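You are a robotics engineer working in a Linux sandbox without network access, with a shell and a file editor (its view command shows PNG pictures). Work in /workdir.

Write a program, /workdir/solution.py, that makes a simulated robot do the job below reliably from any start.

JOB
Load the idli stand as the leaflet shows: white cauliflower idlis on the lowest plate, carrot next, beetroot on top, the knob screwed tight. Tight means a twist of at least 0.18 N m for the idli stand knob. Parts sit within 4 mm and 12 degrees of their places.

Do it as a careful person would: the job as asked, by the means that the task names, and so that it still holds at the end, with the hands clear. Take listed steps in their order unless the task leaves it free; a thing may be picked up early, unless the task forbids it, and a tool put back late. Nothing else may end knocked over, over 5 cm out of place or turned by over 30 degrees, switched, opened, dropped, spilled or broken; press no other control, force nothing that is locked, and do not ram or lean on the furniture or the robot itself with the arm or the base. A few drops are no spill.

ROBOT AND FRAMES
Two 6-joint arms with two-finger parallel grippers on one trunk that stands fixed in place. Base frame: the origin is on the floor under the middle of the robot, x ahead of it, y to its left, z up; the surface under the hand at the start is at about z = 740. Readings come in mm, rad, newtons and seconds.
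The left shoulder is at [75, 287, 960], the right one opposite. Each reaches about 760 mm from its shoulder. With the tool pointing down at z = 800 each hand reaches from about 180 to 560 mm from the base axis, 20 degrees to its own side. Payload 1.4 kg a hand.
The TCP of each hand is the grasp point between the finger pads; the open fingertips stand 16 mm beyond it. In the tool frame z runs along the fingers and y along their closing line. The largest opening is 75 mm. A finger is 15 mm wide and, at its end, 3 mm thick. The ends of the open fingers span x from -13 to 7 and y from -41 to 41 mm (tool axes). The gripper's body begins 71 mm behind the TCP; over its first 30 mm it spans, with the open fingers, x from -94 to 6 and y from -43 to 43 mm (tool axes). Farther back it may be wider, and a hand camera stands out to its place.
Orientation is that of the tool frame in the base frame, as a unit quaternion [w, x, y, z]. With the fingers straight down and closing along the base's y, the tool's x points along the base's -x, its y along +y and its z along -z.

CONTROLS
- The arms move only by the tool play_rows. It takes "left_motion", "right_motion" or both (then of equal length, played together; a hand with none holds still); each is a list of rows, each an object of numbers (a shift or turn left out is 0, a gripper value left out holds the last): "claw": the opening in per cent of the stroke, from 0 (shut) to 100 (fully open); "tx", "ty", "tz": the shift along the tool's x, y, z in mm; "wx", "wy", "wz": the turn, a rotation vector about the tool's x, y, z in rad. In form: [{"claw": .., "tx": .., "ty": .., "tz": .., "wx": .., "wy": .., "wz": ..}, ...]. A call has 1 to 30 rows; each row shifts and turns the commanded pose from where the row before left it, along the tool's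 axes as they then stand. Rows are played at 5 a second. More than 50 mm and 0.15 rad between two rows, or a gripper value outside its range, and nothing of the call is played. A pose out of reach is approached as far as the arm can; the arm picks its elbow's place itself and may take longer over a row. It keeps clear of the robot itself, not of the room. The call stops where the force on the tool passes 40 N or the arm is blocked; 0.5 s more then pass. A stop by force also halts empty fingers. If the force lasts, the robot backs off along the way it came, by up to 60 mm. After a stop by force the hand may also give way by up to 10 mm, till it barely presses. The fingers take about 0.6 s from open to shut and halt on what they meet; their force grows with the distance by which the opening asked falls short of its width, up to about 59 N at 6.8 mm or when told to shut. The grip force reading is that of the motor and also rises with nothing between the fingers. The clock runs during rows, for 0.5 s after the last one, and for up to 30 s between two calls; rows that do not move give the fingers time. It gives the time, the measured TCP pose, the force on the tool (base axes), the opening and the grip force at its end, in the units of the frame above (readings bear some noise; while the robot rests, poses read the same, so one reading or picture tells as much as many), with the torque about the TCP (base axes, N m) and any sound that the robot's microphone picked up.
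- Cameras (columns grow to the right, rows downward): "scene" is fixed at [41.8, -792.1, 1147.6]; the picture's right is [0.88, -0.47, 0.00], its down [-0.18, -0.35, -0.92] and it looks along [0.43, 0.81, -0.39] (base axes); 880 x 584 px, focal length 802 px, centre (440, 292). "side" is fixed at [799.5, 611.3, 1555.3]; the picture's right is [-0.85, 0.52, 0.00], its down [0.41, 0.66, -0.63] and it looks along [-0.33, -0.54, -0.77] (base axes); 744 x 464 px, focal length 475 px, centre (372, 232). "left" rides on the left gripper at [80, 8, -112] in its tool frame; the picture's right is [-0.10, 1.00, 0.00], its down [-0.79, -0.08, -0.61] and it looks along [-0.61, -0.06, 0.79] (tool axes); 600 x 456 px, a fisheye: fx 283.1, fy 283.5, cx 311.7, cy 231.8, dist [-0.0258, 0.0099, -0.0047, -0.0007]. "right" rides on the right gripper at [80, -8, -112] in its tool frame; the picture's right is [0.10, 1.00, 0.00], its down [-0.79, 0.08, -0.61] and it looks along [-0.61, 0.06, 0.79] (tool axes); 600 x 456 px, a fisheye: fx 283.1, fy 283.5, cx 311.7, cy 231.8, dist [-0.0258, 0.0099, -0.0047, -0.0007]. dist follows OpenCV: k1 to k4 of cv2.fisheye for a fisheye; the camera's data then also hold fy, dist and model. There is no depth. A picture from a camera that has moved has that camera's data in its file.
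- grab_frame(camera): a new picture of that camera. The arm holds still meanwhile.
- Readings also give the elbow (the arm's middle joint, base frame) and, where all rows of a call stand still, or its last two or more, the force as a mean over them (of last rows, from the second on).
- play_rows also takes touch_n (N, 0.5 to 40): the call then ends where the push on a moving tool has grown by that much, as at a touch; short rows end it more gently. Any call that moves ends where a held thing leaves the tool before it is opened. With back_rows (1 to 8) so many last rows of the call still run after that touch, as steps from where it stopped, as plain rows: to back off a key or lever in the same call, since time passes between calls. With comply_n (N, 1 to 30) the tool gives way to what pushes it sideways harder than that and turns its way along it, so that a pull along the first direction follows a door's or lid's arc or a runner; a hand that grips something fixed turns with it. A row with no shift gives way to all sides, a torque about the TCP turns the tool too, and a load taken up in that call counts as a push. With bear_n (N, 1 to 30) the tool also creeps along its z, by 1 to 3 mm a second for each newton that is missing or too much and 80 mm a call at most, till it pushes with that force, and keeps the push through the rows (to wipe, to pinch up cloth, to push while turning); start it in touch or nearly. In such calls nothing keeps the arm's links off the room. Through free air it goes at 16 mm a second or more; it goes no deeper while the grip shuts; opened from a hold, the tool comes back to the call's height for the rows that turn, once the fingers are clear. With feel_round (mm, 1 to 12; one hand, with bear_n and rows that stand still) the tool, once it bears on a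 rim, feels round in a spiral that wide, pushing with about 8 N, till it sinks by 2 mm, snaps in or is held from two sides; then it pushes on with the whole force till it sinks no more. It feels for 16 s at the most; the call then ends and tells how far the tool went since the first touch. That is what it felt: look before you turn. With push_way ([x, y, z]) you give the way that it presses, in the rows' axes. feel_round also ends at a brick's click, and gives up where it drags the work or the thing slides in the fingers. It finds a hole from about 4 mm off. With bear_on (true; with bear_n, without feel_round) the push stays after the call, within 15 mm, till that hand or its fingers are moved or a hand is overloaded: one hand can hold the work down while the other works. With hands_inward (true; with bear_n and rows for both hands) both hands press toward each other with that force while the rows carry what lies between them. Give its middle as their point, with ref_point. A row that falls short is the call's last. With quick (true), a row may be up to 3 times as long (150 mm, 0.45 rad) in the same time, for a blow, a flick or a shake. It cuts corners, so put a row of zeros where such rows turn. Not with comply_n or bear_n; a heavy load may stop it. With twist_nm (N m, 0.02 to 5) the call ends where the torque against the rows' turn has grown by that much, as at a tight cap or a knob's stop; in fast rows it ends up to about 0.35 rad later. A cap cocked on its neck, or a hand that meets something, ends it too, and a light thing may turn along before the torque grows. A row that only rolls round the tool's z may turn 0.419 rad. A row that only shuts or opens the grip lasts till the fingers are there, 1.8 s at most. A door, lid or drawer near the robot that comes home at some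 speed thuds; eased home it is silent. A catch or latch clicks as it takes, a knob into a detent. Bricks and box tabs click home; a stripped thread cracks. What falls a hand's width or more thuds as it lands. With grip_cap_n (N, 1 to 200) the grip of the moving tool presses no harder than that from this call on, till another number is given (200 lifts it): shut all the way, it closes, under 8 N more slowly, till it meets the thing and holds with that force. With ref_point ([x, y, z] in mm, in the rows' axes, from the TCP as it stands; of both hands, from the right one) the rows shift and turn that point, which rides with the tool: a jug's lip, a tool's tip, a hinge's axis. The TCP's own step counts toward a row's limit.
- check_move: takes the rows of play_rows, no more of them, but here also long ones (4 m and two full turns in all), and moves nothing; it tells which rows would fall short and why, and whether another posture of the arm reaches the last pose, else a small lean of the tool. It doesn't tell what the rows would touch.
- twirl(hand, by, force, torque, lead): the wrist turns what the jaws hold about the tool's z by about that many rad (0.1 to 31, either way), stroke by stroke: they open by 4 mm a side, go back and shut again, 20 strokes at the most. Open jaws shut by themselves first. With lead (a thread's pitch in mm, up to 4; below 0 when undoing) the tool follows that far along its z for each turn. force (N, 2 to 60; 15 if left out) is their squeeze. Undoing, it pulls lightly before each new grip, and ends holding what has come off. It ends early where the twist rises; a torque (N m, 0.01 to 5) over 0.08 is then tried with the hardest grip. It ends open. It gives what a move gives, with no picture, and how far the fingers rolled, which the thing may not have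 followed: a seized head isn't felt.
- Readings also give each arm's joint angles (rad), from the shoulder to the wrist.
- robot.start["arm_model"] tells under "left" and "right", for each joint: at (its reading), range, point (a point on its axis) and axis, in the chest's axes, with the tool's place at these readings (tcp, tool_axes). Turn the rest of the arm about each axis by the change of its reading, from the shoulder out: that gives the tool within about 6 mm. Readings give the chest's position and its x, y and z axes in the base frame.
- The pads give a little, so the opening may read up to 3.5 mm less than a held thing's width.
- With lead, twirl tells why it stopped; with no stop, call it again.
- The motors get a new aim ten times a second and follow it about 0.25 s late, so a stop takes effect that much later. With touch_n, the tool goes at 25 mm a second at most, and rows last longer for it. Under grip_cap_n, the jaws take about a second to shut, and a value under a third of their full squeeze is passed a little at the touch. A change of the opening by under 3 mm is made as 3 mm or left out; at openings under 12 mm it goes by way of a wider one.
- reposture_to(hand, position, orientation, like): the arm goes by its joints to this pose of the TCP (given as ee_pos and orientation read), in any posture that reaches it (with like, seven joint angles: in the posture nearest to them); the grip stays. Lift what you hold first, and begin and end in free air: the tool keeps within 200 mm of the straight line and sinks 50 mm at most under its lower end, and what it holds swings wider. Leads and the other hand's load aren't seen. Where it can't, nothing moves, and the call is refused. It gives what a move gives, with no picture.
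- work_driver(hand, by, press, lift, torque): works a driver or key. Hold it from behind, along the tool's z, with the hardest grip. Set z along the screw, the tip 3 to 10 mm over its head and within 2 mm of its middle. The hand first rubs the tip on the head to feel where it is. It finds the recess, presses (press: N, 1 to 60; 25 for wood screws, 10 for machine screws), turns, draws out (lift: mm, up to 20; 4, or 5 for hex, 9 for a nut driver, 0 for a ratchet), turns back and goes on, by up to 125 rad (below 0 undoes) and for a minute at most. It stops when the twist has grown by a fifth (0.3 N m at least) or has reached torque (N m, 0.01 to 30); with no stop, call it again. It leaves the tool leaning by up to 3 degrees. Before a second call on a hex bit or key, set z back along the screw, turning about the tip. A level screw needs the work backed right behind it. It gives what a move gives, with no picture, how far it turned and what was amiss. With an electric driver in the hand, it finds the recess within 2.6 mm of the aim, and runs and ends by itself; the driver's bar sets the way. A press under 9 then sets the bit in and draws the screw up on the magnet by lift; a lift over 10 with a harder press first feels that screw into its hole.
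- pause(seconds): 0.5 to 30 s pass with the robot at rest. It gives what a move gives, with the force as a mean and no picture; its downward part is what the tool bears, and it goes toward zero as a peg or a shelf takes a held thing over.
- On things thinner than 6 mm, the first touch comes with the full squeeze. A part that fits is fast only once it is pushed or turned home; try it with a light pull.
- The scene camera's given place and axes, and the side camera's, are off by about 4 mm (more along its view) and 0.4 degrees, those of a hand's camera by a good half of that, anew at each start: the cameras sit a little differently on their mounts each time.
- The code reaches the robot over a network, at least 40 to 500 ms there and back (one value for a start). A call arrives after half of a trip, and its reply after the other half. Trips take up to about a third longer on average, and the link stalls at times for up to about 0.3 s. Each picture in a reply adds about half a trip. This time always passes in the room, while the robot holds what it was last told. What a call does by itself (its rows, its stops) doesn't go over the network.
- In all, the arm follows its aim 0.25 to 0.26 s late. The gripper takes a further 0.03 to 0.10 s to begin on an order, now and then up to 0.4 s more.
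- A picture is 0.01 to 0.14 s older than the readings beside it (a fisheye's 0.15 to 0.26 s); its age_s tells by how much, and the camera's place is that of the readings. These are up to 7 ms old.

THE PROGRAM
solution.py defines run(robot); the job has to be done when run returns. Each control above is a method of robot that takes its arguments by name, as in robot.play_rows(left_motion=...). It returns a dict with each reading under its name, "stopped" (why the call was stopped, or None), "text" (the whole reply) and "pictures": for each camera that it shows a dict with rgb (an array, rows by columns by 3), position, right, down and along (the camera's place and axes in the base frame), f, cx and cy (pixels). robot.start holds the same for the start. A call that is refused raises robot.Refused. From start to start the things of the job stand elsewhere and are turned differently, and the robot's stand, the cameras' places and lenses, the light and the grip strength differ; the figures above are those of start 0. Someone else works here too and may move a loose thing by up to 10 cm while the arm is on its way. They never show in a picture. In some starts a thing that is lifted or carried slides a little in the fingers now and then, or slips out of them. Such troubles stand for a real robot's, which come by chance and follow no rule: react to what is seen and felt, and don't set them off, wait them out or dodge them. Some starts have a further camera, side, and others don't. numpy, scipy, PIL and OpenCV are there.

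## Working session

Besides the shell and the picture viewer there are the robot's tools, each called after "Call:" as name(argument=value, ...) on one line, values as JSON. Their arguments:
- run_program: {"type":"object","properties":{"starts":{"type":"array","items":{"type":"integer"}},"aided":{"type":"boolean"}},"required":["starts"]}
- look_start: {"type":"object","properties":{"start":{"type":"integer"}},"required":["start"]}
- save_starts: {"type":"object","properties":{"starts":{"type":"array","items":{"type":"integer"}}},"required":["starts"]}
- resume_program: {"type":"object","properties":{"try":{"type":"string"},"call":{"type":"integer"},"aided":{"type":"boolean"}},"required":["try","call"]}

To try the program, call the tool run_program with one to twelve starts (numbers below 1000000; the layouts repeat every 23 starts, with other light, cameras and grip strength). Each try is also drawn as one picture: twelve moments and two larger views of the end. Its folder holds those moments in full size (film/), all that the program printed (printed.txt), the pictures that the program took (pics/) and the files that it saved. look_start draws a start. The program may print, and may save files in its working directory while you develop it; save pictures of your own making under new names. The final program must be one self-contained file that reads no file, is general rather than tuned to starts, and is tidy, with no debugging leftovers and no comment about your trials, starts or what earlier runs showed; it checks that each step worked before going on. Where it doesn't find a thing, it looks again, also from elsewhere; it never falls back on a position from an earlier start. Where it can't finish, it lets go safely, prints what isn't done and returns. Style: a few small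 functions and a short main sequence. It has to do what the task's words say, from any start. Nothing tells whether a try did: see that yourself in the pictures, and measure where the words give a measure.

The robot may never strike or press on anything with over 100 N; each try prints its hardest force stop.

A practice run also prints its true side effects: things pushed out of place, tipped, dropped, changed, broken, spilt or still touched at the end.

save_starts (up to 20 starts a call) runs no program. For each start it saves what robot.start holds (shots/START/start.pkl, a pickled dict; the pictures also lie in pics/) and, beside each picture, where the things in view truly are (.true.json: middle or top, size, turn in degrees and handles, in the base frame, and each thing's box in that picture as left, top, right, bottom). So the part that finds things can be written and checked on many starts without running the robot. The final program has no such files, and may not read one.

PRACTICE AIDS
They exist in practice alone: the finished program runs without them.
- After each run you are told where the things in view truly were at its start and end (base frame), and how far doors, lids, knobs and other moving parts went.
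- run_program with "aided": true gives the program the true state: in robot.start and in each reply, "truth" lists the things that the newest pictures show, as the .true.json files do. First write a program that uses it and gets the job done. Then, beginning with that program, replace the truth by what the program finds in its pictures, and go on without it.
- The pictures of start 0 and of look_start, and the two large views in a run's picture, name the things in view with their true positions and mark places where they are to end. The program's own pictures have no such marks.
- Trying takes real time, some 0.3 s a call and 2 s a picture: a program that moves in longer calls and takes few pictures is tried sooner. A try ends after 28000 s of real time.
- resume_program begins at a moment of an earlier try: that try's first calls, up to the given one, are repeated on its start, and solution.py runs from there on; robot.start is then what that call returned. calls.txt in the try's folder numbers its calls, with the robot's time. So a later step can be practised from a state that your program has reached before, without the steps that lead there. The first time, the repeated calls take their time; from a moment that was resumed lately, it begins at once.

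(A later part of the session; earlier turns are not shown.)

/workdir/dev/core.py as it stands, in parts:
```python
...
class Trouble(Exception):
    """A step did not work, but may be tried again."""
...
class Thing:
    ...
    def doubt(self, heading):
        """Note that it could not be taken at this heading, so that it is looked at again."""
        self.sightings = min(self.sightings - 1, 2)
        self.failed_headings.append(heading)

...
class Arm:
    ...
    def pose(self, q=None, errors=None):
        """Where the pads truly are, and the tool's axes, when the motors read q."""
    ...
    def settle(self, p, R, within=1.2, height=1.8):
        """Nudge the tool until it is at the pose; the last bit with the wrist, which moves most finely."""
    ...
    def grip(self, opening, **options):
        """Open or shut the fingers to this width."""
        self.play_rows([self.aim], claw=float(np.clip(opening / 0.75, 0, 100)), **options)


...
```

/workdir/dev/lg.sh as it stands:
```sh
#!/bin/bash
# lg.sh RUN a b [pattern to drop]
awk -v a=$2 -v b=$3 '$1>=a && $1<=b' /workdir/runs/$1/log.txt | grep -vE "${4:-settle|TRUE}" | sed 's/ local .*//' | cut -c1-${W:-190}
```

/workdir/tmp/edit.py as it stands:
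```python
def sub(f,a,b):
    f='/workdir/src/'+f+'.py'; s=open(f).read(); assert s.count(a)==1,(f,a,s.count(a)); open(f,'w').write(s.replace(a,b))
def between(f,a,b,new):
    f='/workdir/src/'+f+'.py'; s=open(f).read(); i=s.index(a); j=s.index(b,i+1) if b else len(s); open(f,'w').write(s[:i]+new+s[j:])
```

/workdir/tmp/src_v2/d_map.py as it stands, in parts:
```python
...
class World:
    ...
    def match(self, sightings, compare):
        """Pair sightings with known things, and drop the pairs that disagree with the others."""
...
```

Call:
run_program(starts=[806,811,104,105,106,107,108,109,110,111,112,113])

```text
start 806: the program ran to its end; ended at 1595 s after 745 calls; force stops 0; side effects: none; picture: runs/023_start806/film.png
truly, at the start (base frame, mm): idli stand foot middle [488.0, 58.0, 825.0], turned -93.0 degrees; spacer middle [373.0, -19.0, 748.0], turned -69.0 degrees; idli plate middle [371.0, 264.0, 754.0], turned -84.0 degrees; small cauliflower idli middle [436.0, -142.0, 757.0], turned -100.0 degrees; small cauliflower idli middle [512.0, -216.0, 757.0], turned 5.0 degrees; small cauliflower idli middle [514.0, -366.0, 757.0], turned -67.0 degrees; small cauliflower idli middle [587.0, -290.0, 757.0], turned 157.0 degrees; spacer middle [630.0, 71.0, 748.0], turned 151.0 degrees; idli plate middle [570.0, 283.0, 754.0], turned -59.0 degrees; small carrot idli middle [438.0, -217.0, 757.0], turned 158.0 degrees; small carrot idli middle [440.0, -367.0, 757.0], turned -157.0 degrees; small carrot idli middle [513.0, -291.0, 757.0], turned 102.0 degrees; small carrot idli middle [584.0, -140.0, 757.0], turned -40.0 degrees; spacer middle [538.0, -43.0, 748.0], turned 154.0 degrees; idli plate middle [470.0, 435.0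, 754.0], turned -105.0 degrees; small beetroot idli middle [439.0, -292.0, 757.0], turned 77.0 degrees
truly, at the end (base frame, mm): idli stand foot middle [323.0, -21.0, 825.0], turned -128.0 degrees; spacer middle [324.0, -20.0, 802.0], turned -77.0 degrees; idli plate middle [323.0, -21.0, 780.0], turned -131.0 degrees; small cauliflower idli middle [274.0, -24.0, 784.0], turned 0.0 degrees; small cauliflower idli middle [372.0, -19.0, 784.0], turned 52.0 degrees; small cauliflower idli middle [320.0, 27.0, 784.0], turned 34.0 degrees; small cauliflower idli middle [326.0, -70.0, 784.0], turned -145.0 degrees; spacer middle [364.0, -79.0, 752.0], turned 171.0 degrees; idli plate middle [323.0, -21.0, 824.0], turned -132.0 degrees; small carrot idli middle [373.0, -18.0, 828.0], turned 109.0 degrees; small carrot idli middle [321.0, 27.0, 828.0], turned -166.0 degrees; small carrot idli middle [274.0, -23.0, 828.0], turned -168.0 degrees; small carrot idli middle [326.0, -70.0, 828.0], turned 18.0 degrees; spacer middle [323.0, -21.0, 846.0], turned 165.0 degrees; idli plate middle [323.0, -21.0, 868.0], turned -134.0 degrees; small beetroot idli middle [321.0, 27.0, 872.0], turned 76.0 degrees
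foot: the fingers did not close squarely on the foot
spacer: the fingers did not close squarely on the spacer
spacer: there is no spacer to be seen
spacer: there is no spacer to be seen
spacer: the spacer cannot be moved
spacer: the spacer does not show where it was
spacer: there is no spacer to be seen
spacer: the spacer cannot be moved
spacer: the spacer cannot be moved
spacer: the spacer cannot be moved
spacer: the spacer cannot be moved
Stopped: the step "spacer" did not work. Not done: spacer, knob, tightening

start 811: the program ran to its end; ended at 1200 s after 716 calls; force stops 0; side effects: none; picture: runs/023_start811/film.png
truly, at the start (base frame, mm): idli stand foot middle [493.0, 94.0, 825.0], turned -93.0 degrees; spacer middle [317.0, 189.0, 748.0], turned 153.0 degrees; idli plate middle [378.0, 315.0, 754.0], turned -88.0 degrees; small cauliflower idli middle [416.0, -95.0, 757.0], turned -85.0 degrees; small cauliflower idli middle [508.0, -147.0, 757.0], turned 20.0 degrees; small cauliflower idli middle [548.0, -292.0, 757.0], turned -52.0 degrees; small cauliflower idli middle [599.0, -199.0, 757.0], turned 172.0 degrees; spacer middle [396.0, 51.0, 748.0], turned -143.0 degrees; idli plate middle [565.0, 313.0, 754.0], turned -59.0 degrees; small carrot idli middle [437.0, -167.0, 757.0], turned 173.0 degrees; small carrot idli middle [477.0, -312.0, 757.0], turned -142.0 degrees; small carrot idli middle [528.0, -219.0, 757.0], turned 117.0 degrees; small carrot idli middle [559.0, -55.0, 757.0], turned -25.0 degrees; spacer middle [376.0, 158.0, 748.0], turned -117.0 degrees; idli plate middle [470.0, 485.0, 754.0], turned -105.0 degrees; small beetroot idli middle [457.0, -239.0, 757.0], turned 92.0 degrees
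truly, at the end (base frame, mm): idli stand foot middle [321.0, 31.0, 825.0], turned -164.0 degrees; spacer middle [320.0, 31.0, 802.0], turned 120.0 degrees; idli plate middle [321.0, 31.0, 780.0], turned -166.0 degrees; small cauliflower idli middle [346.0, 73.0, 784.0], turned -179.0 degrees; small cauliflower idli middle [363.0, 5.0, 784.0], turned -33.0 degrees; small cauliflower idli middle [279.0, 56.0, 784.0], turned 74.0 degrees; small cauliflower idli middle [296.0, -11.0, 784.0], turned 177.0 degrees; spacer middle [321.0, 31.0, 890.0], turned -46.0 degrees; idli plate middle [321.0, 31.0, 824.0], turned 13.0 degrees; small carrot idli middle [347.0, 73.0, 828.0], turned 139.0 degrees; small carrot idli middle [280.0, 57.0, 828.0], turned -146.0 degrees; small carrot idli middle [363.0, 5.0, 828.0], turned 81.0 degrees; small carrot idli middle [295.0, -10.0, 828.0], turned -59.0 degrees; spacer middle [321.0, 32.0, 758.0], turned -10.0 degrees; idli plate middle [321.0, 31.0, 868.0], turned 10.0 degrees; small beetroot idli middle [349.0, 71.0, 872.0], turned 57.0 degrees
foot: the fingers did not close squarely on the foot

start 104: the program ran to its end; ended at 1304 s after 719 calls; force stops 0; side effects: none; picture: runs/023_start104/film.png
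truly, at the start (base frame, mm): idli stand foot middle [541.0, -94.0, 825.0], turned 24.0 degrees; spacer middle [409.0, -57.0, 748.0], turned -133.0 degrees; idli plate middle [319.0, 103.0, 754.0], turned -74.0 degrees; small cauliflower idli middle [373.0, -281.0, 757.0], turned -97.0 degrees; small cauliflower idli middle [452.0, -352.0, 757.0], turned 8.0 degrees; small cauliflower idli middle [461.0, -501.0, 757.0], turned -65.0 degrees; small cauliflower idli middle [530.0, -422.0, 757.0], turned 160.0 degrees; spacer middle [406.0, -159.0, 748.0], turned -92.0 degrees; idli plate middle [519.0, 118.0, 754.0], turned -62.0 degrees; small carrot idli middle [378.0, -356.0, 757.0], turned 160.0 degrees; small carrot idli middle [387.0, -506.0, 757.0], turned -154.0 degrees; small carrot idli middle [456.0, -427.0, 757.0], turned 104.0 degrees; small carrot idli middle [521.0, -272.0, 757.0], turned -37.0 degrees; spacer middle [306.0, -119.0, 748.0], turned 172.0 degrees; idli plate middle [420.0, 285.0, 754.0], turned -105.0 degrees; small beetroot idli middle [382.0, -431.0, 757.0], turned 80.0 degrees
truly, at the end (base frame, mm): idli stand foot middle [318.0, -77.0, 825.0], turned 16.0 degrees; spacer middle [320.0, -77.0, 846.0], turned -156.0 degrees; idli plate middle [319.0, -77.0, 780.0], turned -74.0 degrees; small cauliflower idli middle [343.0, -34.0, 784.0], turned -120.0 degrees; small cauliflower idli middle [361.0, -100.0, 784.0], turned 53.0 degrees; small cauliflower idli middle [276.0, -53.0, 784.0], turned 60.0 degrees; small cauliflower idli middle [294.0, -120.0, 784.0], turned 35.0 degrees; spacer middle [318.0, -77.0, 890.0], turned -165.0 degrees; idli plate middle [319.0, -77.0, 824.0], turned 12.0 degrees; small carrot idli middle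 [345.0, -36.0, 828.0], turned 134.0 degrees; small carrot idli middle [360.0, -103.0, 828.0], turned -139.0 degrees; small carrot idli middle [277.0, -51.0, 828.0], turned 158.0 degrees; small carrot idli middle [292.0, -118.0, 828.0], turned -155.0 degrees; spacer middle [319.0, -76.0, 758.0], turned 107.0 degrees; idli plate middle [319.0, -77.0, 868.0], turned 12.0 degrees; small beetroot idli middle [346.0, -37.0, 872.0], turned 65.0 degrees

start 105: the program ran to its end; ended at 1382 s after 676 calls; force stops 0; side effects: none; picture: runs/023_start105/film.png
truly, at the start (base frame, mm): idli stand foot middle [548.0, 71.0, 825.0], turned -95.0 degrees; spacer middle [297.0, 427.0, 748.0], turned -160.0 degrees; idli plate middle [379.0, 243.0, 754.0], turned -85.0 degrees; small cauliflower idli middle [456.0, -141.0, 757.0], turned -105.0 degrees; small cauliflower idli middle [524.0, -221.0, 757.0], turned 0.0 degrees; small cauliflower idli middle [513.0, -370.0, 757.0], turned -72.0 degrees; small cauliflower idli middle [593.0, -301.0, 757.0], turned 152.0 degrees; spacer middle [449.0, 36.0, 748.0], turned -165.0 degrees; idli plate middle [576.0, 267.0, 754.0], turned -54.0 degrees; small carrot idli middle [451.0, -215.0, 757.0], turned 153.0 degrees; small carrot idli middle [440.0, -365.0, 757.0], turned -162.0 degrees; small carrot idli middle [519.0, -296.0, 757.0], turned 97.0 degrees; small carrot idli middle [604.0, -151.0, 757.0], turned -45.0 degrees; spacer middle [382.0, 18.0, 748.0], turned -71.0 degrees; idli plate middle [470.0, 435.0, 754.0], turned -105.0 degrees; small beetroot idli middle [445.0, -290.0, 757.0], turned 72.0 degrees
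truly, at the end (base frame, mm): idli stand foot middle [323.0, -35.0, 825.0], turned -160.0 degrees; spacer middle [322.0, -35.0, 890.0], turned 176.0 degrees; idli plate middle [323.0, -35.0, 780.0], turned 19.0 degrees; small cauliflower idli middle [344.0, 9.0, 784.0], turned -116.0 degrees; small cauliflower idli middle [366.0, -56.0, 784.0], turned -31.0 degrees; small cauliflower idli middle [278.0, -13.0, 784.0], turned 66.0 degrees; small cauliflower idli middle [301.0, -78.0, 784.0], turned -178.0 degrees; spacer middle [323.0, -36.0, 758.0], turned 170.0 degrees; idli plate middle [323.0, -35.0, 824.0], turned 18.0 degrees; small carrot idli middle [345.0, 9.0, 828.0], turned 122.0 degrees; small carrot idli middle [366.0, -57.0, 828.0], turned 115.0 degrees; small carrot idli middle [278.0, -13.0, 828.0], turned 167.0 degrees; small carrot idli middle [301.0, -78.0, 828.0], turned -57.0 degrees; spacer middle [323.0, -35.0, 802.0], turned -92.0 degrees; idli plate middle [323.0, -35.0, 868.0], turned -159.0 degrees; small beetroot idli middle [342.0, 9.0, 872.0], turned 42.0 degrees
foot: the fingers did not close squarely on the foot

start 106: the program ran to its end; ended at 1110 s after 688 calls; force stops 0; side effects: none; picture: runs/023_start106/film.png
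truly, at the start (base frame, mm): idli stand foot middle [564.0, -53.0, 825.0], turned 140.0 degrees; spacer middle [360.0, -63.0, 748.0], turned 165.0 degrees; idli plate middle [375.0, 165.0, 754.0], turned -80.0 degrees; small cauliflower idli middle [360.0, -231.0, 757.0], turned -104.0 degrees; small cauliflower idli middle [429.0, -311.0, 757.0], turned 1.0 degrees; small cauliflower idli middle [419.0, -461.0, 757.0], turned -72.0 degrees; small cauliflower idli middle [498.0, -391.0, 757.0], turned 153.0 degrees; spacer middle [403.0, -42.0, 748.0], turned 83.0 degrees; idli plate middle [603.0, 156.0, 754.0], turned -74.0 degrees; small carrot idli middle [355.0, -306.0, 757.0], turned 153.0 degrees; small carrot idli middle [345.0, -456.0, 757.0], turned -161.0 degrees; small carrot idli middle [424.0, -386.0, 757.0], turned 97.0 degrees; small carrot idli middle [508.0, -241.0, 757.0], turned -45.0 degrees; spacer middle [392.0, 28.0, 748.0], turned 2.0 degrees; idli plate middle [470.0, 335.0, 754.0], turned -105.0 degrees; small beetroot idli middle [350.0, -381.0, 757.0], turned 73.0 degrees
truly, at the end (base frame, mm): idli stand foot middle [314.0, -18.0, 825.0], turned 131.0 degrees; spacer middle [314.0, -18.0, 846.0], turned 152.0 degrees; idli plate middle [314.0, -18.0, 780.0], turned -142.0 degrees; small cauliflower idli middle [320.0, 30.0, 784.0], turned -96.0 degrees; small cauliflower idli middle [266.0, -12.0, 784.0], turned 119.0 degrees; small cauliflower idli middle [363.0, -24.0, 784.0], turned -4.0 degrees; small cauliflower idli middle [308.0, -66.0, 784.0], turned 152.0 degrees; spacer middle [315.0, -18.0, 802.0], turned 106.0 degrees; idli plate middle [314.0, -18.0, 824.0], turned -146.0 degrees; small carrot idli middle [362.0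, -27.0, 828.0], turned 104.0 degrees; small carrot idli middle [323.0, 30.0, 828.0], turned -179.0 degrees; small carrot idli middle [266.0, -9.0, 828.0], turned -176.0 degrees; small carrot idli middle [306.0, -66.0, 828.0], turned -56.0 degrees; spacer middle [314.0, -18.0, 890.0], turned -9.0 degrees; idli plate middle [314.0, -18.0, 868.0], turned -144.0 degrees; small beetroot idli middle [322.0, 30.0, 872.0], turned 63.0 degrees

start 107: the program ran to its end; ended at 1362 s after 715 calls; force stops 0; side effects: none; picture: runs/023_start107/film.png
truly, at the start (base frame, mm): idli stand foot middle [513.0, 42.0, 825.0], turned -103.0 degrees; spacer middle [319.0, 22.0, 748.0], turned 110.0 degrees; idli plate middle [279.0, 252.0, 754.0], turned -89.0 degrees; small cauliflower idli middle [268.0, -138.0, 757.0], turned -103.0 degrees; small cauliflower idli middle [339.0, -217.0, 757.0], turned 2.0 degrees; small cauliflower idli middle [332.0, -366.0, 757.0], turned -71.0 degrees; small cauliflower idli middle [410.0, -295.0, 757.0], turned 154.0 degrees; spacer middle [403.0, 26.0, 748.0], turned -20.0 degrees; idli plate middle [491.0, 288.0, 754.0], turned -50.0 degrees; small carrot idli middle [265.0, -213.0, 757.0], turned 154.0 degrees; small carrot idli middle [259.0, -363.0, 757.0], turned -160.0 degrees; small carrot idli middle [336.0, -292.0, 757.0], turned 98.0 degrees; small carrot idli middle [416.0, -145.0, 757.0], turned -43.0 degrees; spacer middle [216.0, -10.0, 748.0], turned 123.0 degrees; idli plate middle [370.0, 435.0, 754.0], turned -105.0 degrees; small beetroot idli middle [262.0, -288.0, 757.0], turned 74.0 degrees
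truly, at the end (base frame, mm): idli stand foot middle [313.0, 59.0, 825.0], turned -156.0 degrees; spacer middle [313.0, 59.0, 802.0], turned 63.0 degrees; idli plate middle [314.0, 59.0, 780.0], turned -68.0 degrees; small cauliflower idli middle [332.0, 104.0, 784.0], turned -81.0 degrees; small cauliflower idli middle [268.0, 77.0, 784.0], turned 102.0 degrees; small cauliflower idli middle [358.0, 39.0, 784.0], turned -106.0 degrees; small cauliflower idli middle [295.0, 14.0, 784.0], turned 135.0 degrees; spacer middle [313.0, 59.0, 846.0], turned -44.0 degrees; idli plate middle [313.0, 59.0, 824.0], turned -156.0 degrees; small carrot idli middle [330.0, 105.0, 828.0], turned 111.0 degrees; small carrot idli middle [358.0, 41.0, 828.0], turned -75.0 degrees; small carrot idli middle [267.0, 76.0, 828.0], turned 175.0 degrees; small carrot idli middle [296.0, 13.0, 828.0], turned -157.0 degrees; spacer middle [312.0, 59.0, 758.0], turned -12.0 degrees; idli plate middle [313.0, 59.0, 868.0], turned -157.0 degrees; small beetroot idli middle [358.0, 40.0, 872.0], turned 146.0 degrees
foot: the fingers did not close squarely on the foot
beetroot: the idli does not show where it was

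start 108: the program ran to its end; ended at 1136 s after 717 calls; force stops 0; side effects: none; picture: runs/023_start108/film.png
truly, at the start (base frame, mm): idli stand foot middle [461.0, 68.0, 825.0], turned -87.0 degrees; spacer middle [250.0, 4.0, 748.0], turned 127.0 degrees; idli plate middle [322.0, 314.0, 754.0], turned -87.0 degrees; small cauliflower idli middle [356.0, -88.0, 757.0], turned -106.0 degrees; small cauliflower idli middle [423.0, -169.0, 757.0], turned -1.0 degrees; small cauliflower idli middle [409.0, -318.0, 757.0], turned -73.0 degrees; small cauliflower idli middle [490.0, -250.0, 757.0], turned 151.0 degrees; spacer middle [351.0, 74.0, 748.0], turned -13.0 degrees; idli plate middle [521.0, 254.0, 754.0], turned -68.0 degrees; small carrot idli middle [349.0, -162.0, 757.0], turned 152.0 degrees; small carrot idli middle [336.0, -312.0, 757.0], turned -163.0 degrees; small carrot idli middle [416.0, -244.0, 757.0], turned 96.0 degrees; small carrot idli middle [504.0, -101.0, 757.0], turned -46.0 degrees; spacer middle [298.0, 189.0, 748.0], turned 104.0 degrees; idli plate middle [420.0, 485.0, 754.0], turned -105.0 degrees; small beetroot idli middle [343.0, -237.0, 757.0], turned 71.0 degrees
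truly, at the end (base frame, mm): idli stand foot middle [317.0, 83.0, 825.0], turned -71.0 degrees; spacer middle [316.0, 84.0, 846.0], turned 58.0 degrees; idli plate middle [316.0, 83.0, 780.0], turned -72.0 degrees; small cauliflower idli middle [338.0, 127.0, 784.0], turned -118.0 degrees; small cauliflower idli middle [272.0, 105.0, 784.0], turned 77.0 degrees; small cauliflower idli middle [360.0, 61.0, 784.0], turned -115.0 degrees; small cauliflower idli middle [293.0, 39.0, 784.0], turned 129.0 degrees; spacer middle [316.0, 84.0, 802.0], turned -104.0 degrees; idli plate middle [316.0, 83.0, 824.0], turned -159.0 degrees; small carrot idli middle [337.0, 127.0, 828.0], turned 111.0 degrees; small carrot idli middle [361.0, 62.0, 828.0], turned 114.0 degrees; small carrot idli middle [296.0, 38.0, 828.0], turned 47.0 degrees; small carrot idli middle [272.0, 103.0, 828.0], turned 21.0 degrees; spacer middle [317.0, 83.0, 890.0], turned 49.0 degrees; idli plate middle [317.0, 83.0, 868.0], turned -70.0 degrees; small beetroot idli middle [360.0, 63.0, 872.0], turned 30.0 degrees
foot: the fingers did not close squarely on the foot
carrot: there is no carrot to be seen

start 109: the program ran to its end; ended at 1237 s after 730 calls; force stops 0; side effects: none; picture: runs/023_start109/film.png
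truly, at the start (base frame, mm): idli stand foot middle [534.0, -103.0, 825.0], turned -88.0 degrees; spacer middle [323.0, -56.0, 748.0], turned -136.0 degrees; idli plate middle [372.0, 107.0, 754.0], turned -84.0 degrees; small cauliflower idli middle [367.0, -273.0, 757.0], turned -102.0 degrees; small cauliflower idli middle [439.0, -350.0, 757.0], turned 3.0 degrees; small cauliflower idli middle [435.0, -499.0, 757.0], turned -70.0 degrees; small cauliflower idli middle [511.0, -426.0, 757.0], turned 155.0 degrees; spacer middle [387.0, -35.0, 748.0], turned -153.0 degrees; idli plate middle [572.0, 134.0, 754.0], turned -66.0 degrees; small carrot idli middle [365.0, -348.0, 757.0], turned 155.0 degrees; small carrot idli middle [361.0, -498.0, 757.0], turned -159.0 degrees; small carrot idli middle [437.0, -425.0, 757.0], turned 99.0 degrees; small carrot idli middle [514.0, -276.0, 757.0], turned -42.0 degrees; spacer middle [611.0, -243.0, 748.0], turned -16.0 degrees; idli plate middle [470.0, 285.0, 754.0], turned -105.0 degrees; small beetroot idli middle [363.0, -423.0, 757.0], turned 75.0 degrees
truly, at the end (base frame, mm): idli stand foot middle [322.0, -68.0, 825.0], turned -87.0 degrees; spacer middle [322.0, -68.0, 758.0], turned -163.0 degrees; idli plate middle [322.0, -68.0, 780.0], turned 99.0 degrees; small cauliflower idli middle [351.0, -29.0, 784.0], turned -62.0 degrees; small cauliflower idli middle [361.0, -97.0, 784.0], turned -4.0 degrees; small cauliflower idli middle [282.0, -38.0, 784.0], turned 56.0 degrees; small cauliflower idli middle [293.0, -106.0, 784.0], turned 126.0 degrees; spacer middle [322.0, -67.0, 802.0], turned -92.0 degrees; idli plate middle [322.0, -68.0, 824.0], turned 3.0 degrees; small carrot idli middle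 [358.0, -100.0, 828.0], turned 78.0 degrees; small carrot idli middle [354.0, -31.0, 828.0], turned 156.0 degrees; small carrot idli middle [289.0, -103.0, 828.0], turned 34.0 degrees; small carrot idli middle [285.0, -34.0, 828.0], turned 5.0 degrees; spacer middle [322.0, -67.0, 890.0], turned 5.0 degrees; idli plate middle [322.0, -67.0, 868.0], turned -178.0 degrees; small beetroot idli middle [359.0, -101.0, 872.0], turned 37.0 degrees
foot: the fingers did not close squarely on the foot
foot: the foot slipped out of the fingers
foot: the fingers did not close squarely on the foot
carrot: the idli slipped out of the fingers

start 110: the program ran to its end; ended at 1283 s after 762 calls; force stops 0; side effects: none; picture: runs/023_start110/film.png
truly, at the start (base frame, mm): idli stand foot middle [520.0, 17.0, 825.0], turned 108.0 degrees; spacer middle [324.0, 105.0, 748.0], turned 126.0 degrees; idli plate middle [375.0, 265.0, 754.0], turned -80.0 degrees; small cauliflower idli middle [396.0, -130.0, 757.0], turned -102.0 degrees; small cauliflower idli middle [468.0, -207.0, 757.0], turned 3.0 degrees; small cauliflower idli middle [463.0, -357.0, 757.0], turned -70.0 degrees; small cauliflower idli middle [539.0, -285.0, 757.0], turned 155.0 degrees; spacer middle [361.0, 10.0, 748.0], turned 59.0 degrees; idli plate middle [605.0, 301.0, 754.0], turned -87.0 degrees; small carrot idli middle [394.0, -205.0, 757.0], turned 155.0 degrees; small carrot idli middle [389.0, -355.0, 757.0], turned -159.0 degrees; small carrot idli middle [465.0, -282.0, 757.0], turned 99.0 degrees; small carrot idli middle [544.0, -135.0, 757.0], turned -43.0 degrees; spacer middle [315.0, -28.0, 748.0], turned -176.0 degrees; idli plate middle [470.0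, 435.0, 754.0], turned -105.0 degrees; small beetroot idli middle [391.0, -280.0, 757.0], turned 75.0 degrees
truly, at the end (base frame, mm): idli stand foot middle [313.0, 75.0, 825.0], turned 135.0 degrees; spacer middle [313.0, 76.0, 846.0], turned 114.0 degrees; idli plate middle [312.0, 76.0, 780.0], turned -136.0 degrees; small cauliflower idli middle [263.0, 77.0, 784.0], turned -77.0 degrees; small cauliflower idli middle [361.0, 74.0, 784.0], turned -18.0 degrees; small cauliflower idli middle [314.0, 124.0, 784.0], turned -45.0 degrees; small cauliflower idli middle [311.0, 26.0, 784.0], turned 179.0 degrees; spacer middle [312.0, 75.0, 802.0], turned 68.0 degrees; idli plate middle [313.0, 76.0, 824.0], turned -135.0 degrees; small carrot idli middle [314.0, 124.0, 828.0], turned 151.0 degrees; small carrot idli middle [264.0, 76.0, 828.0], turned 119.0 degrees; small carrot idli middle [361.0, 75.0, 828.0], turned 91.0 degrees; small carrot idli middle [312.0, 26.0, 828.0], turned -5.0 degrees; spacer middle [312.0, 76.0, 890.0], turned 177.0 degrees; idli plate middle [313.0, 75.0, 868.0], turned 42.0 degrees; small beetroot idli middle [314.0, 124.0, 872.0], turned 69.0 degrees
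foot: the fingers did not close squarely on the foot
spacer: the fingers did not close squarely on the spacer
white: the idli slipped out of the fingers

start 111: the program ran to its end; ended at 1135 s after 708 calls; force stops 0; side effects: none; picture: runs/023_start111/film.png
truly, at the start (base frame, mm): idli stand foot middle [449.0, 10.0, 825.0], turned -91.0 degrees; spacer middle [284.0, -14.0, 748.0], turned 174.0 degrees; idli plate middle [317.0, 200.0, 754.0], turned -80.0 degrees; small cauliflower idli middle [306.0, -180.0, 757.0], turned -97.0 degrees; small cauliflower idli middle [385.0, -250.0, 757.0], turned 8.0 degrees; small cauliflower idli middle [394.0, -400.0, 757.0], turned -65.0 degrees; small cauliflower idli middle [463.0, -320.0, 757.0], turned 160.0 degrees; spacer middle [323.0, -81.0, 748.0], turned -33.0 degrees; idli plate middle [535.0, 250.0, 754.0], turned -50.0 degrees; small carrot idli middle [311.0, -254.0, 757.0], turned 160.0 degrees; small carrot idli middle [320.0, -404.0, 757.0], turned -154.0 degrees; small carrot idli middle [389.0, -325.0, 757.0], turned 104.0 degrees; small carrot idli middle [454.0, -171.0, 757.0], turned -37.0 degrees; spacer middle [611.0, -133.0, 748.0], turned -81.0 degrees; idli plate middle [420.0, 385.0, 754.0], turned -105.0 degrees; small beetroot idli middle [315.0, -329.0, 757.0], turned 80.0 degrees
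truly, at the end (base frame, mm): idli stand foot middle [309.0, 16.0, 825.0], turned -63.0 degrees; spacer middle [308.0, 16.0, 758.0], turned 152.0 degrees; idli plate middle [309.0, 16.0, 780.0], turned -62.0 degrees; small cauliflower idli middle [262.0, 30.0, 784.0], turned 1.0 degrees; small cauliflower idli middle [323.0, 62.0, 784.0], turned 166.0 degrees; small cauliflower idli middle [355.0, 2.0, 784.0], turned -16.0 degrees; small cauliflower idli middle [295.0, -31.0, 784.0], turned 32.0 degrees; spacer middle [309.0, 17.0, 890.0], turned -50.0 degrees; idli plate middle [309.0, 17.0, 824.0], turned 28.0 degrees; small carrot idli middle [262.0, 30.0, 828.0], turned -162.0 degrees; small carrot idli middle [355.0, 2.0, 828.0], turned 133.0 degrees; small carrot idli middle [323.0, 63.0, 828.0], turned 135.0 degrees; small carrot idli middle [296.0, -30.0, 828.0], turned -161.0 degrees; spacer middle [308.0, 17.0, 846.0], turned -83.0 degrees; idli plate middle [309.0, 17.0, 868.0], turned -152.0 degrees; small beetroot idli middle [323.0, 63.0, 872.0], turned 56.0 degrees
foot: the fingers did not close squarely on the foot

start 112: the program ran to its end; ended at 1380 s after 699 calls; force stops 0; side effects: none; picture: runs/023_start112/film.png
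truly, at the start (base frame, mm): idli stand foot middle [637.0, -108.0, 825.0], turned 39.0 degrees; spacer middle [499.0, -17.0, 748.0], turned 179.0 degrees; idli plate middle [425.0, 115.0, 754.0], turned -80.0 degrees; small cauliflower idli middle [414.0, -288.0, 757.0], turned -94.0 degrees; small cauliflower idli middle [496.0, -354.0, 757.0], turned 11.0 degrees; small cauliflower idli middle [512.0, -503.0, 757.0], turned -62.0 degrees; small cauliflower idli middle [578.0, -421.0, 757.0], turned 163.0 degrees; spacer middle [375.0, 248.0, 748.0], turned 121.0 degrees; idli plate middle [622.0, 137.0, 754.0], turned -53.0 degrees; small carrot idli middle [422.0, -362.0, 757.0], turned 163.0 degrees; small carrot idli middle [439.0, -511.0, 757.0], turned -151.0 degrees; small carrot idli middle [504.0, -429.0, 757.0], turned 107.0 degrees; small carrot idli middle [561.0, -272.0, 757.0], turned -35.0 degrees; spacer middle [376.0, -28.0, 748.0], turned -134.0 degrees; idli plate middle [520.0, 285.0, 754.0], turned -105.0 degrees; small beetroot idli middle [430.0, -437.0, 757.0], turned 83.0 degrees
truly, at the end (base frame, mm): idli stand foot middle [371.0, -42.0, 825.0], turned 6.0 degrees; spacer middle [370.0, -42.0, 890.0], turned 142.0 degrees; idli plate middle [370.0, -41.0, 780.0], turned 5.0 degrees; small cauliflower idli middle [339.0, -78.0, 784.0], turned 139.0 degrees; small cauliflower idli middle [401.0, -5.0, 784.0], turned -36.0 degrees; small cauliflower idli middle [408.0, -73.0, 784.0], turned -41.0 degrees; small cauliflower idli middle [333.0, -10.0, 784.0], turned 168.0 degrees; spacer middle [371.0, -42.0, 802.0], turned 62.0 degrees; idli plate middle [370.0, -42.0, 868.0], turned -171.0 degrees; small carrot idli middle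 [333.0, -10.0, 828.0], turned -162.0 degrees; small carrot idli middle [407.0, -74.0, 828.0], turned -130.0 degrees; small carrot idli middle [338.0, -78.0, 828.0], turned -36.0 degrees; small carrot idli middle [402.0, -5.0, 828.0], turned -68.0 degrees; spacer middle [371.0, -42.0, 846.0], turned -154.0 degrees; idli plate middle [370.0, -41.0, 824.0], turned -176.0 degrees; small beetroot idli middle [399.0, -2.0, 872.0], turned 55.0 degrees

start 113: the program ran to its end; ended at 1209 s after 701 calls; force stops 0; side effects: none; picture: runs/023_start113/film.png
truly, at the start (base frame, mm): idli stand foot middle [514.0, 110.0, 825.0], turned 178.0 degrees; spacer middle [369.0, 36.0, 748.0], turned 44.0 degrees; idli plate middle [325.0, 315.0, 754.0], turned -80.0 degrees; small cauliflower idli middle [308.0, -71.0, 757.0], turned -100.0 degrees; small cauliflower idli middle [382.0, -146.0, 757.0], turned 5.0 degrees; small cauliflower idli middle [382.0, -296.0, 757.0], turned -68.0 degrees; small cauliflower idli middle [456.0, -220.0, 757.0], turned 156.0 degrees; spacer middle [277.0, 461.0, 748.0], turned 148.0 degrees; idli plate middle [516.0, 319.0, 754.0], turned -53.0 degrees; small carrot idli middle [308.0, -146.0, 757.0], turned 157.0 degrees; small carrot idli middle [308.0, -296.0, 757.0], turned -157.0 degrees; small carrot idli middle [382.0, -221.0, 757.0], turned 101.0 degrees; small carrot idli middle [456.0, -70.0, 757.0], turned -41.0 degrees; spacer middle [336.0, 101.0, 748.0], turned -105.0 degrees; idli plate middle [420.0, 485.0, 754.0], turned -105.0 degrees; small beetroot idli middle [308.0, -221.0, 757.0], turned 77.0 degrees
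truly, at the end (base frame, mm): idli stand foot middle [303.0, 86.0, 825.0], turned 144.0 degrees; spacer middle [302.0, 87.0, 846.0], turned 29.0 degrees; idli plate middle [302.0, 87.0, 780.0], turned -126.0 degrees; small cauliflower idli middle [254.0, 79.0, 784.0], turned -95.0 degrees; small cauliflower idli middle [294.0, 136.0, 784.0], turned -70.0 degrees; small cauliflower idli middle [351.0, 95.0, 784.0], turned -71.0 degrees; small cauliflower idli middle [310.0, 38.0, 784.0], turned 161.0 degrees; spacer middle [303.0, 87.0, 890.0], turned 142.0 degrees; idli plate middle [303.0, 86.0, 824.0], turned -128.0 degrees; small carrot idli middle [351.0, 92.0, 828.0], turned 128.0 degrees; small carrot idli middle [253.0, 81.0, 828.0], turned -95.0 degrees; small carrot idli middle [297.0, 135.0, 828.0], turned 156.0 degrees; small carrot idli middle [309.0, 38.0, 828.0], turned -40.0 degrees; spacer middle [302.0, 87.0, 758.0], turned -126.0 degrees; idli plate middle [303.0, 86.0, 868.0], turned -37.0 degrees; small beetroot idli middle [352.0, 92.0, 872.0], turned 122.0 degrees
foot: the fingers did not close squarely on the foot
foot: the fingers did not close squarely on the foot
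```

```bash
cd /workdir && grep -n -E 'TUCKED|TROUBLE|FOUND' runs/023_start806/log.txt | cut -c1-160 | head; n=$(grep -m1 'squarely on the spacer' runs/023_start806/log.txt | awk '{print $1}'); echo $n; W=170 dev/lg.sh 023_start806 $((n-14)) $((n+10)) 'None inf|TRUE' | head -50; cat dev/show.py | head -20
```

```text
66:  68 TROUBLE foot the fingers did not close squarely on the foot
116: 125 TUCKED spacer [ 355.8 -105.1  755. ] 86.36 -65.12 plates 3
428: 451 FOUND [[spacer [ 354.6 -102.5  755. ] 82.18]]
439: 462 TROUBLE spacer the fingers did not close squarely on the spacer
533: 528 TROUBLE spacer there is no spacer to be seen
627: 592 TROUBLE spacer there is no spacer to be seen
673: 600 TROUBLE spacer the spacer cannot be moved
683: 606 TROUBLE spacer the spacer does not show where it was
778: 674 TROUBLE spacer there is no spacer to be seen
867: 712 TROUBLE spacer the spacer cannot be moved
462
 449   look 114 right [ 401.  -250.4  949.4] S 3
 449   travel right [ 385. -265.  960.] margin 25 height 0 ends [159.63 160.04]
 451   look 115 right [ 385.4 -266.1  959.2] s 3
 451 FOUND [[spacer [ 354.6 -102.5  755. ] 82.18]]
 451  grip spacer [ 354.6 -102.5  755. ] [right [110.  25. 130.   0.] 0] 14.08
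 452   travel right [ 377.3 -150.5  773.5] margin 25 height 0 ends [170.98 34.04]
 454   look 116 right [ 377.9 -150.   772.8] s 3
 455    settle [ 5.7 -2.3  4.7] [ 0.7 -0.1 -0.5]
 456    settle [ 6.5 -2.1  5.2] [ 0.7 -0.2 -0.8]
 457    settle [ 6.9 -2.   5.2] [ 0.7 -0.3 -0.8]
 458    settle [ 6.3 -2.4  4.6] [ 0.6 -0.2 -0.9]
 459    settle [ 6.4 -2.4  4.3] [ 0.6 -0.3 -0.9]
 460    settle [ 6.2 -2.2  4.3] [ 0.8 -0.5 -0.9]
 462  gripped spacer 0.00 [ 6.2 -0.2  5.5]
 462 TROUBLE spacer the fingers did not close squarely on the spacer
 466    pruned spacer [ 355.1 -102.4  755. ] 2 False
 466   look 117 right [ 386.9 -147.2  778.9]  2
 466  missing {'spacer': 1, 'plate': 1}
 466   travel right [ 350. -120.  965.] margin 25 height 0 ends [39.06 76.36]
 468   look 118 right [ 350.8 -119.6  966.4] P 2
 468  missing {'spacer': 1}
 468   travel right [ 470. -110.  965.] margin 25 height 0 ends [77.60 108.44]
 470   look 119 right [ 472.  -111.5  965.7] pk 2
 470  missing {'spacer': 1}
 470   travel right [ 400. -250.  950.] margin 25 height 0 ends [110.78 160.35]
 472   look 120 right [ 400.3 -250.3  947.8]  2
 472  missing {'spacer': 1}
 472   travel right [350. -40. 970.] margin 25 height 0 ends [159.95 50.27]
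"""show.py RUN n1 n2 a-b ...: the pictures of these calls with the map drawn in."""
import os; os.environ['OMP_NUM_THREADS']=os.environ['OPENBLAS_NUM_THREADS']='1'
import sys; sys.path.insert(0,'/workdir/dev')
import dev; from core import *; from sheet import sheet
_c={}
def data(run):
    if run not in _c: _c.clear(); _c[run]=dev.load(run),{l['n']:l for l in dev.load(run,'looks')}
    return _c[run]
def picture(run,n):
    L,K=data(run); e=L[n]; p=dict(e['r']['pictures'][e['kw']['camera']]); p['rgb']=cv2.imdecode(p['rgb'],1); return p
def view(run,n):
    L,K=data(run); l=K[n]; t,R=l['mount']
    v=View(picture(run,n),(t+PAD,R),l['gap'],None if l['hull'] is None else l['hull']+PAD); v.t,v.R=l['t'],l['R']; return v,l
def drawn(run,n):
    L,K=data(run)
    if n not in K: return picture(run,n)['rgb']
    v,l=view(run,n); m=v.lens['rgb'].copy()
    for name,kind,c,seen,k in l['things']:
        if apart(c,v.t)<3*(v.t[2]-740) and kind in SHAPES:
            P=v.project(v.outline(kind,c))
```

```bash
cd /workdir && python3 dev/show.py 023_start806 453 465 465-480 2>&1 | tail -2
```

```text
(no output)
```

View /workdir/tmp/a.png

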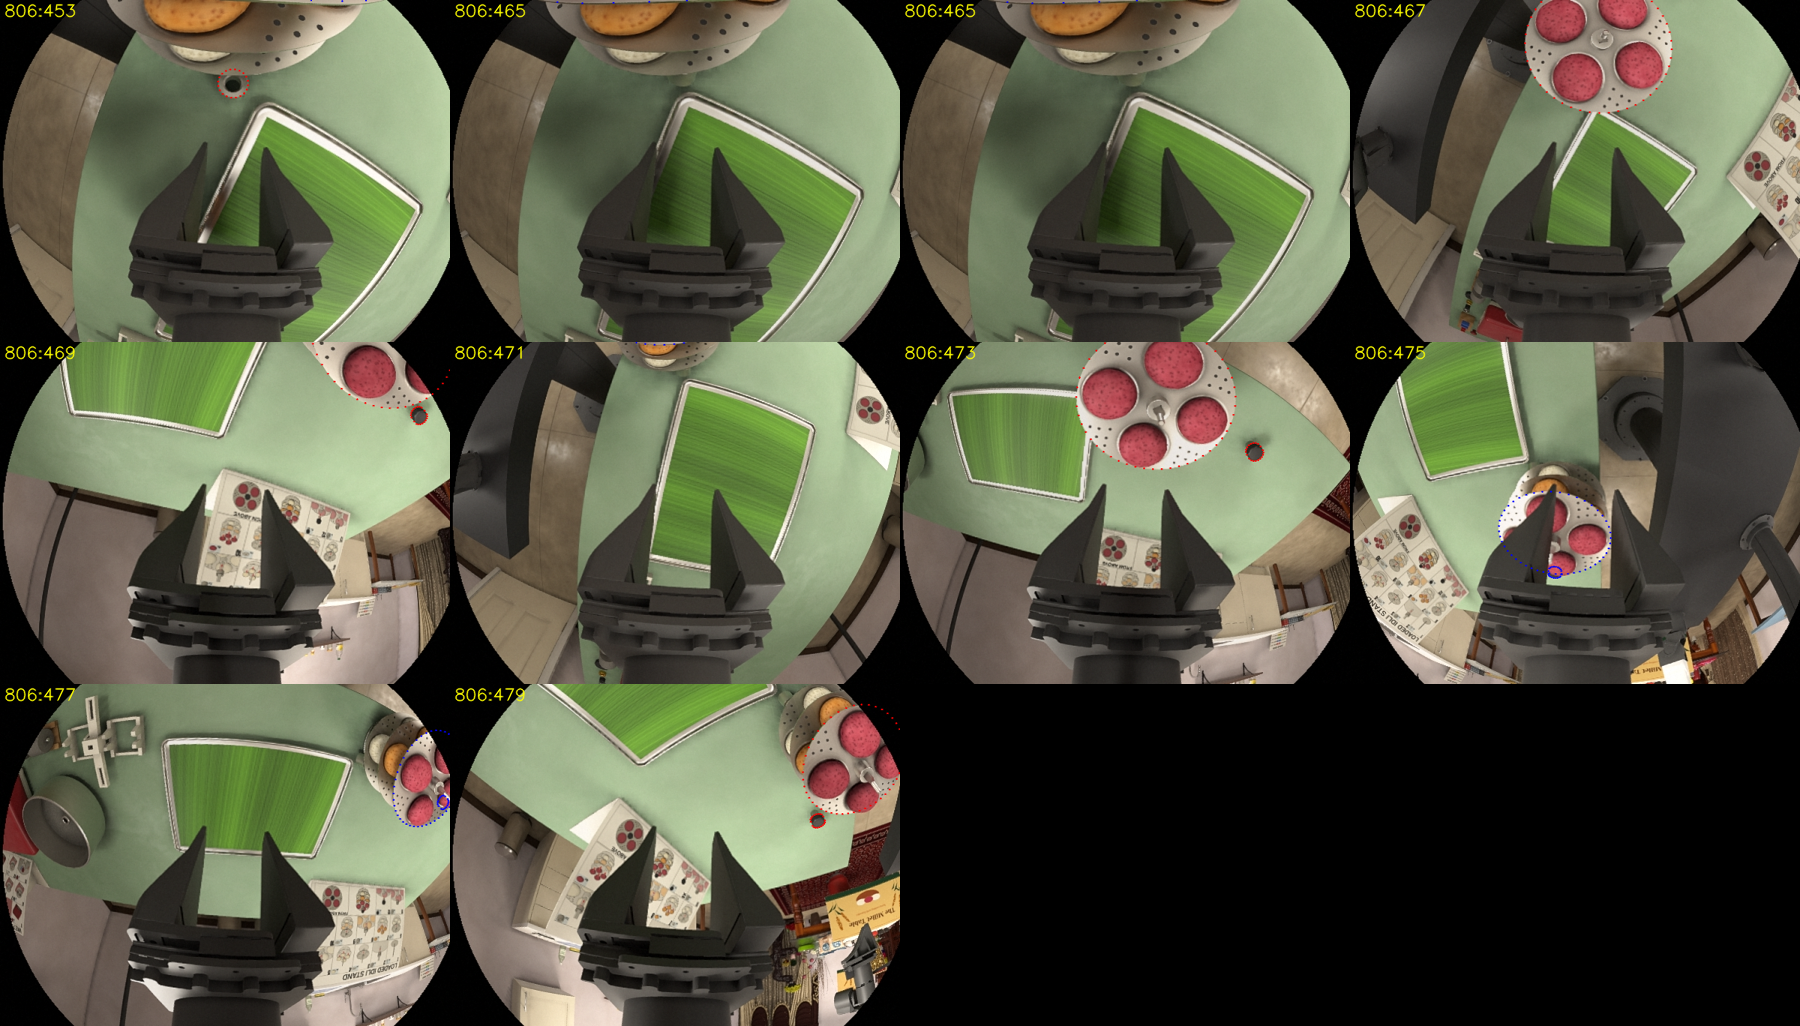

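```bash
cd /workdir && python3 - <<'E'
import glob,re,numpy as np,collections
D=collections.defaultdict(list)
for f in sorted(glob.glob('runs/0[12]*/log.txt')):
    if int(f[5:8])<12: continue
    for l in open(f):
        m=re.match(r'\s*(\d+)\s+gripped (.*?) ([\d.]+) \[(.*)\]',l)
        if m:
            v=np.array(m[4].split(),float); k='idli' if m[2] in('white','carrot','beetroot') else m[2]
            D[k].append((np.hypot(*v[:2]),v[2],float(m[3]),f[5:-8],m[1]))
for k,L in D.items():
    h=np.array([x[0] for x in L]); z=np.array([x[1] for x in L])
    print(k,len(L),'h',np.percentile(h,[50,95,99,100]).round(1),'z',np.percentile(z,[0,1,50,99,100]).round(1))
    for x in L:
        if x[0]>4.2 or x[1]>4.2: print('    ',np.round(x[:3],1),x[3:])
E
```

```text
spacer 512 h [ 1.   2.2  3.5 10. ] z [-3.6 -2.7 -0.4  2.5 44.2]
     [10.  44.2  0. ] ('014_start21', '497')
     [ 4.9 -0.6 21.7] ('014_start4', '483')
     [ 6.   2.7 21.7] ('023_start107', '121')
     [6.2 5.5 0. ] ('023_start806', '462')
knob 144 h [1.  2.3 3.  3.6] z [-3.8 -2.8 -0.5  2.   2.4]
plate 247 h [0.9 2.1 2.8 3.6] z [-2.8 -2.4 -0.6  1.8  2.2]
idli 957 h [1.3 2.9 4.  5.4] z [-6.2 -5.  -1.2  3.3 24.3]
     [ 2.6 16.4  0. ] ('013_start4', '224')
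     [ 2.4 24.3  0. ] ('013_start4', '327')
     [ 4.4 14.5  0. ] ('013_start4', '537')
     [ 4.3 -5.  49.7] ('014_start12', '228')
     [ 4.5  3.3 50.3] ('014_start13', '435')
     [ 4.5 -0.3 48.9] ('014_start18', '161')
     [ 2.7  4.6 51.1] ('016_start16', '385')
     [ 2.6  5.6 50.2] ('017_start48', '267')
     [ 5.2  1.6 49.9] ('017_start48', '282')
     [ 4.8  0.9 50.8] ('017_start55', '339')
     [ 5.4  4.9 51.1] ('020_start802', '583')
     [ 5.   2.2 49.6] ('023_start109', '498')
     [ 4.8  2.2 50.5] ('023_start110', '445')
foot 155 h [1.  2.2 2.7 2.8] z [-4.3 -4.  -0.4  2.7  3.9]
fallen spacer 11 h [1.2 2.6 3.2 3.4] z [-2.7 -2.6 -0.3  1.7  1.8]
fallen knob 10 h [0.5 1.5 1.6 1.6] z [-1.5 -1.5  0.1  1.7  1.7]
upturned knob 3 h [1.3 1.7 1.7 1.7] z [-1.8 -1.8 -1.5 -0.   0. ]
```

```bash
cd /workdir && python3 - <<'E'
import sys; sys.path.insert(0,'tmp')
from edit import sub
sub('g_hold','''    if arm.pose()[0][2] > p[2] + 9:
        thing.doubt(grip.heading)
        raise Trouble(f'something keeps the hand from the {thing.kind}')
    arm.settle(p, R, 1.5)
''','''    if arm.pose()[0][2] < p[2] + 9:
        arm.settle(p, R, 1.5)
    if np.linalg.norm(arm.pose()[0] - p) > 7.5:
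        thing.doubt(grip.heading)
        raise Trouble(f'something keeps the hand from the {thing.kind}')
''')
sub('g_hold','out * [4, 4, 0]','out * [3.5, 3.5, 0]')
E
W=150 dev/lg.sh 023_start107 108 124 'TRUE' | head -30; n=$(grep -m1 'no carrot' runs/023_start108/log.txt | awk '{print $1}'); grep -nE 'pruned carrot|TROUBLE|nudged|gripped carrot' runs/023_start108/log.txt | cut -c1-120; grep -E 'TROUBLE|gripped foot|grip foot|set down foot' runs/023_start109/log.txt runs/023_start113/log.txt | cut -c1-150
```

```text
 109    held [0.9 0.4 0. ] 0.85
 109   look 41 right [ 499.4 -328.2  803.4] iiiiiiiii 20
 111  set down spacer [ 0.5 -0.6  0. ] [-0.1  0.1  0.2]
 115   look 42 right [ 503.2 -324.9  800. ] siiiiiiii 21
 115  grip spacer [379.6 -23.7 755. ] [right [240.   0. 240.   0.] 0] 3.93
 116   travel right [379.6 -23.7 806.5] margin 25 height 0 ends [34.39 38.00]
 118   look 43 right [379.8 -24.9 808.1] fsips 21
 119    settle [-1.7 -2.8 -2.1] [-0.6  0.3 -0.2]
 120    settle [-0.  -0.4  0. ] [-0.   0.1  0.2]
 121  gripped spacer 21.70 [4.5 4.  2.7]
 123    held [-6.4  0.2  0. ] 0.90
 123   look 44 right [380.5 -23.5 804.7] fips 20
 123   travel right [ 495.6 -380.6  809.1] margin 25 height 850 ends [37.45 46.15]
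91: 106 TROUBLE foot the fingers did not close squarely on the foot
150: 170    pruned carrot [ 344.9 -158.7  757.5] 8 True
225: 255    pruned carrot [498.3 -97.2 757.7] 16 True
260: 285    pruned carrot [498.1 -97.6 757.4] 1 True
279: 298  gripped carrot 50.00 [1.5 0.7 1.2]
291: 315  gripped carrot 50.20 [-0.3  0.2 -2. ]
308: 337  gripped carrot 50.20 [ 0.9  0.7 -0.8]
313: 345 TROUBLE carrot there is no carrot to be seen
328: 361  gripped carrot 51.20 [2.6 1.2 1.8]
runs/023_start109/log.txt: 121  grip foot [ 620.4 -118.2  742.7] [right [220. -45. 220.   0.] 0] 3.40
runs/023_start109/log.txt: 128  gripped foot 10.50 [-0.4 -0.8  0.1]
runs/023_start109/log.txt: 128 TROUBLE foot the fingers did not close squarely on the foot
runs/023_start109/log.txt: 132  grip foot [ 621.1 -117.9  742.7] [right [180. -45. 220.   0.] 0] 4.34
runs/023_start109/log.txt: 138  gripped foot 7.80 [0.6 0.2 0.5]
runs/023_start109/log.txt: 140 TROUBLE foot the foot slipped out of the fingers
runs/023_start109/log.txt: 144  grip foot [ 613.1 -120.2  742.5] [right [220. -45. 220.   0.] 0] 3.40
runs/023_start109/log.txt: 149  gripped foot 10.50 [-0.7 -0.8 -0.6]
runs/023_start109/log.txt: 149 TROUBLE foot the fingers did not close squarely on the foot
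runs/023_start109/log.txt: 153  grip foot [ 613.  -120.3  742.5] [right [180. -45. 220.   0.] 0] 4.34
runs/023_start109/log.txt: 158  gripped foot 7.80 [-0.6  1.1 -0.1]
runs/023_start109/log.txt: 164  set down foot [-0.5 -0.1  0.2] [-0.  -0.   0.1]
runs/023_start109/log.txt: 360 TROUBLE carrot the idli slipped out of the fingers
runs/023_start113/log.txt:  91  grip foot [518.  119.2 742.6] [left [110. -35.  60.   0.] 0] 3.47
runs/023_start113/log.txt:  96  gripped foot 9.60 [-1.4 -0.8 -3.2]
runs/023_start113/log.txt:  96 TROUBLE foot the fingers did not close squarely on the foot
runs/023_start113/log.txt: 100  grip foot [518.8 118.8 742.5] [left [150. -35.  60.   0.] 0] 4.42
runs/023_start113/log.txt: 105  gripped foot 10.20 [-0.4 -1.2 -0.2]
runs/023_start113/log.txt: 105 TROUBLE foot the fingers did not close squarely on the foot
runs/023_start113/log.txt: 109  grip foot [519.3 119.8 742.5] [left [100. -35.  60.   0.] 0] 10.54
runs/023_start113/log.txt: 119  gripped foot 7.70 [ 0.5 -0.1 -0.3]
runs/023_start113/log.txt: 125  set down foot [-1.3  1.4  1.7] [0.2 0.4 0.2]
```

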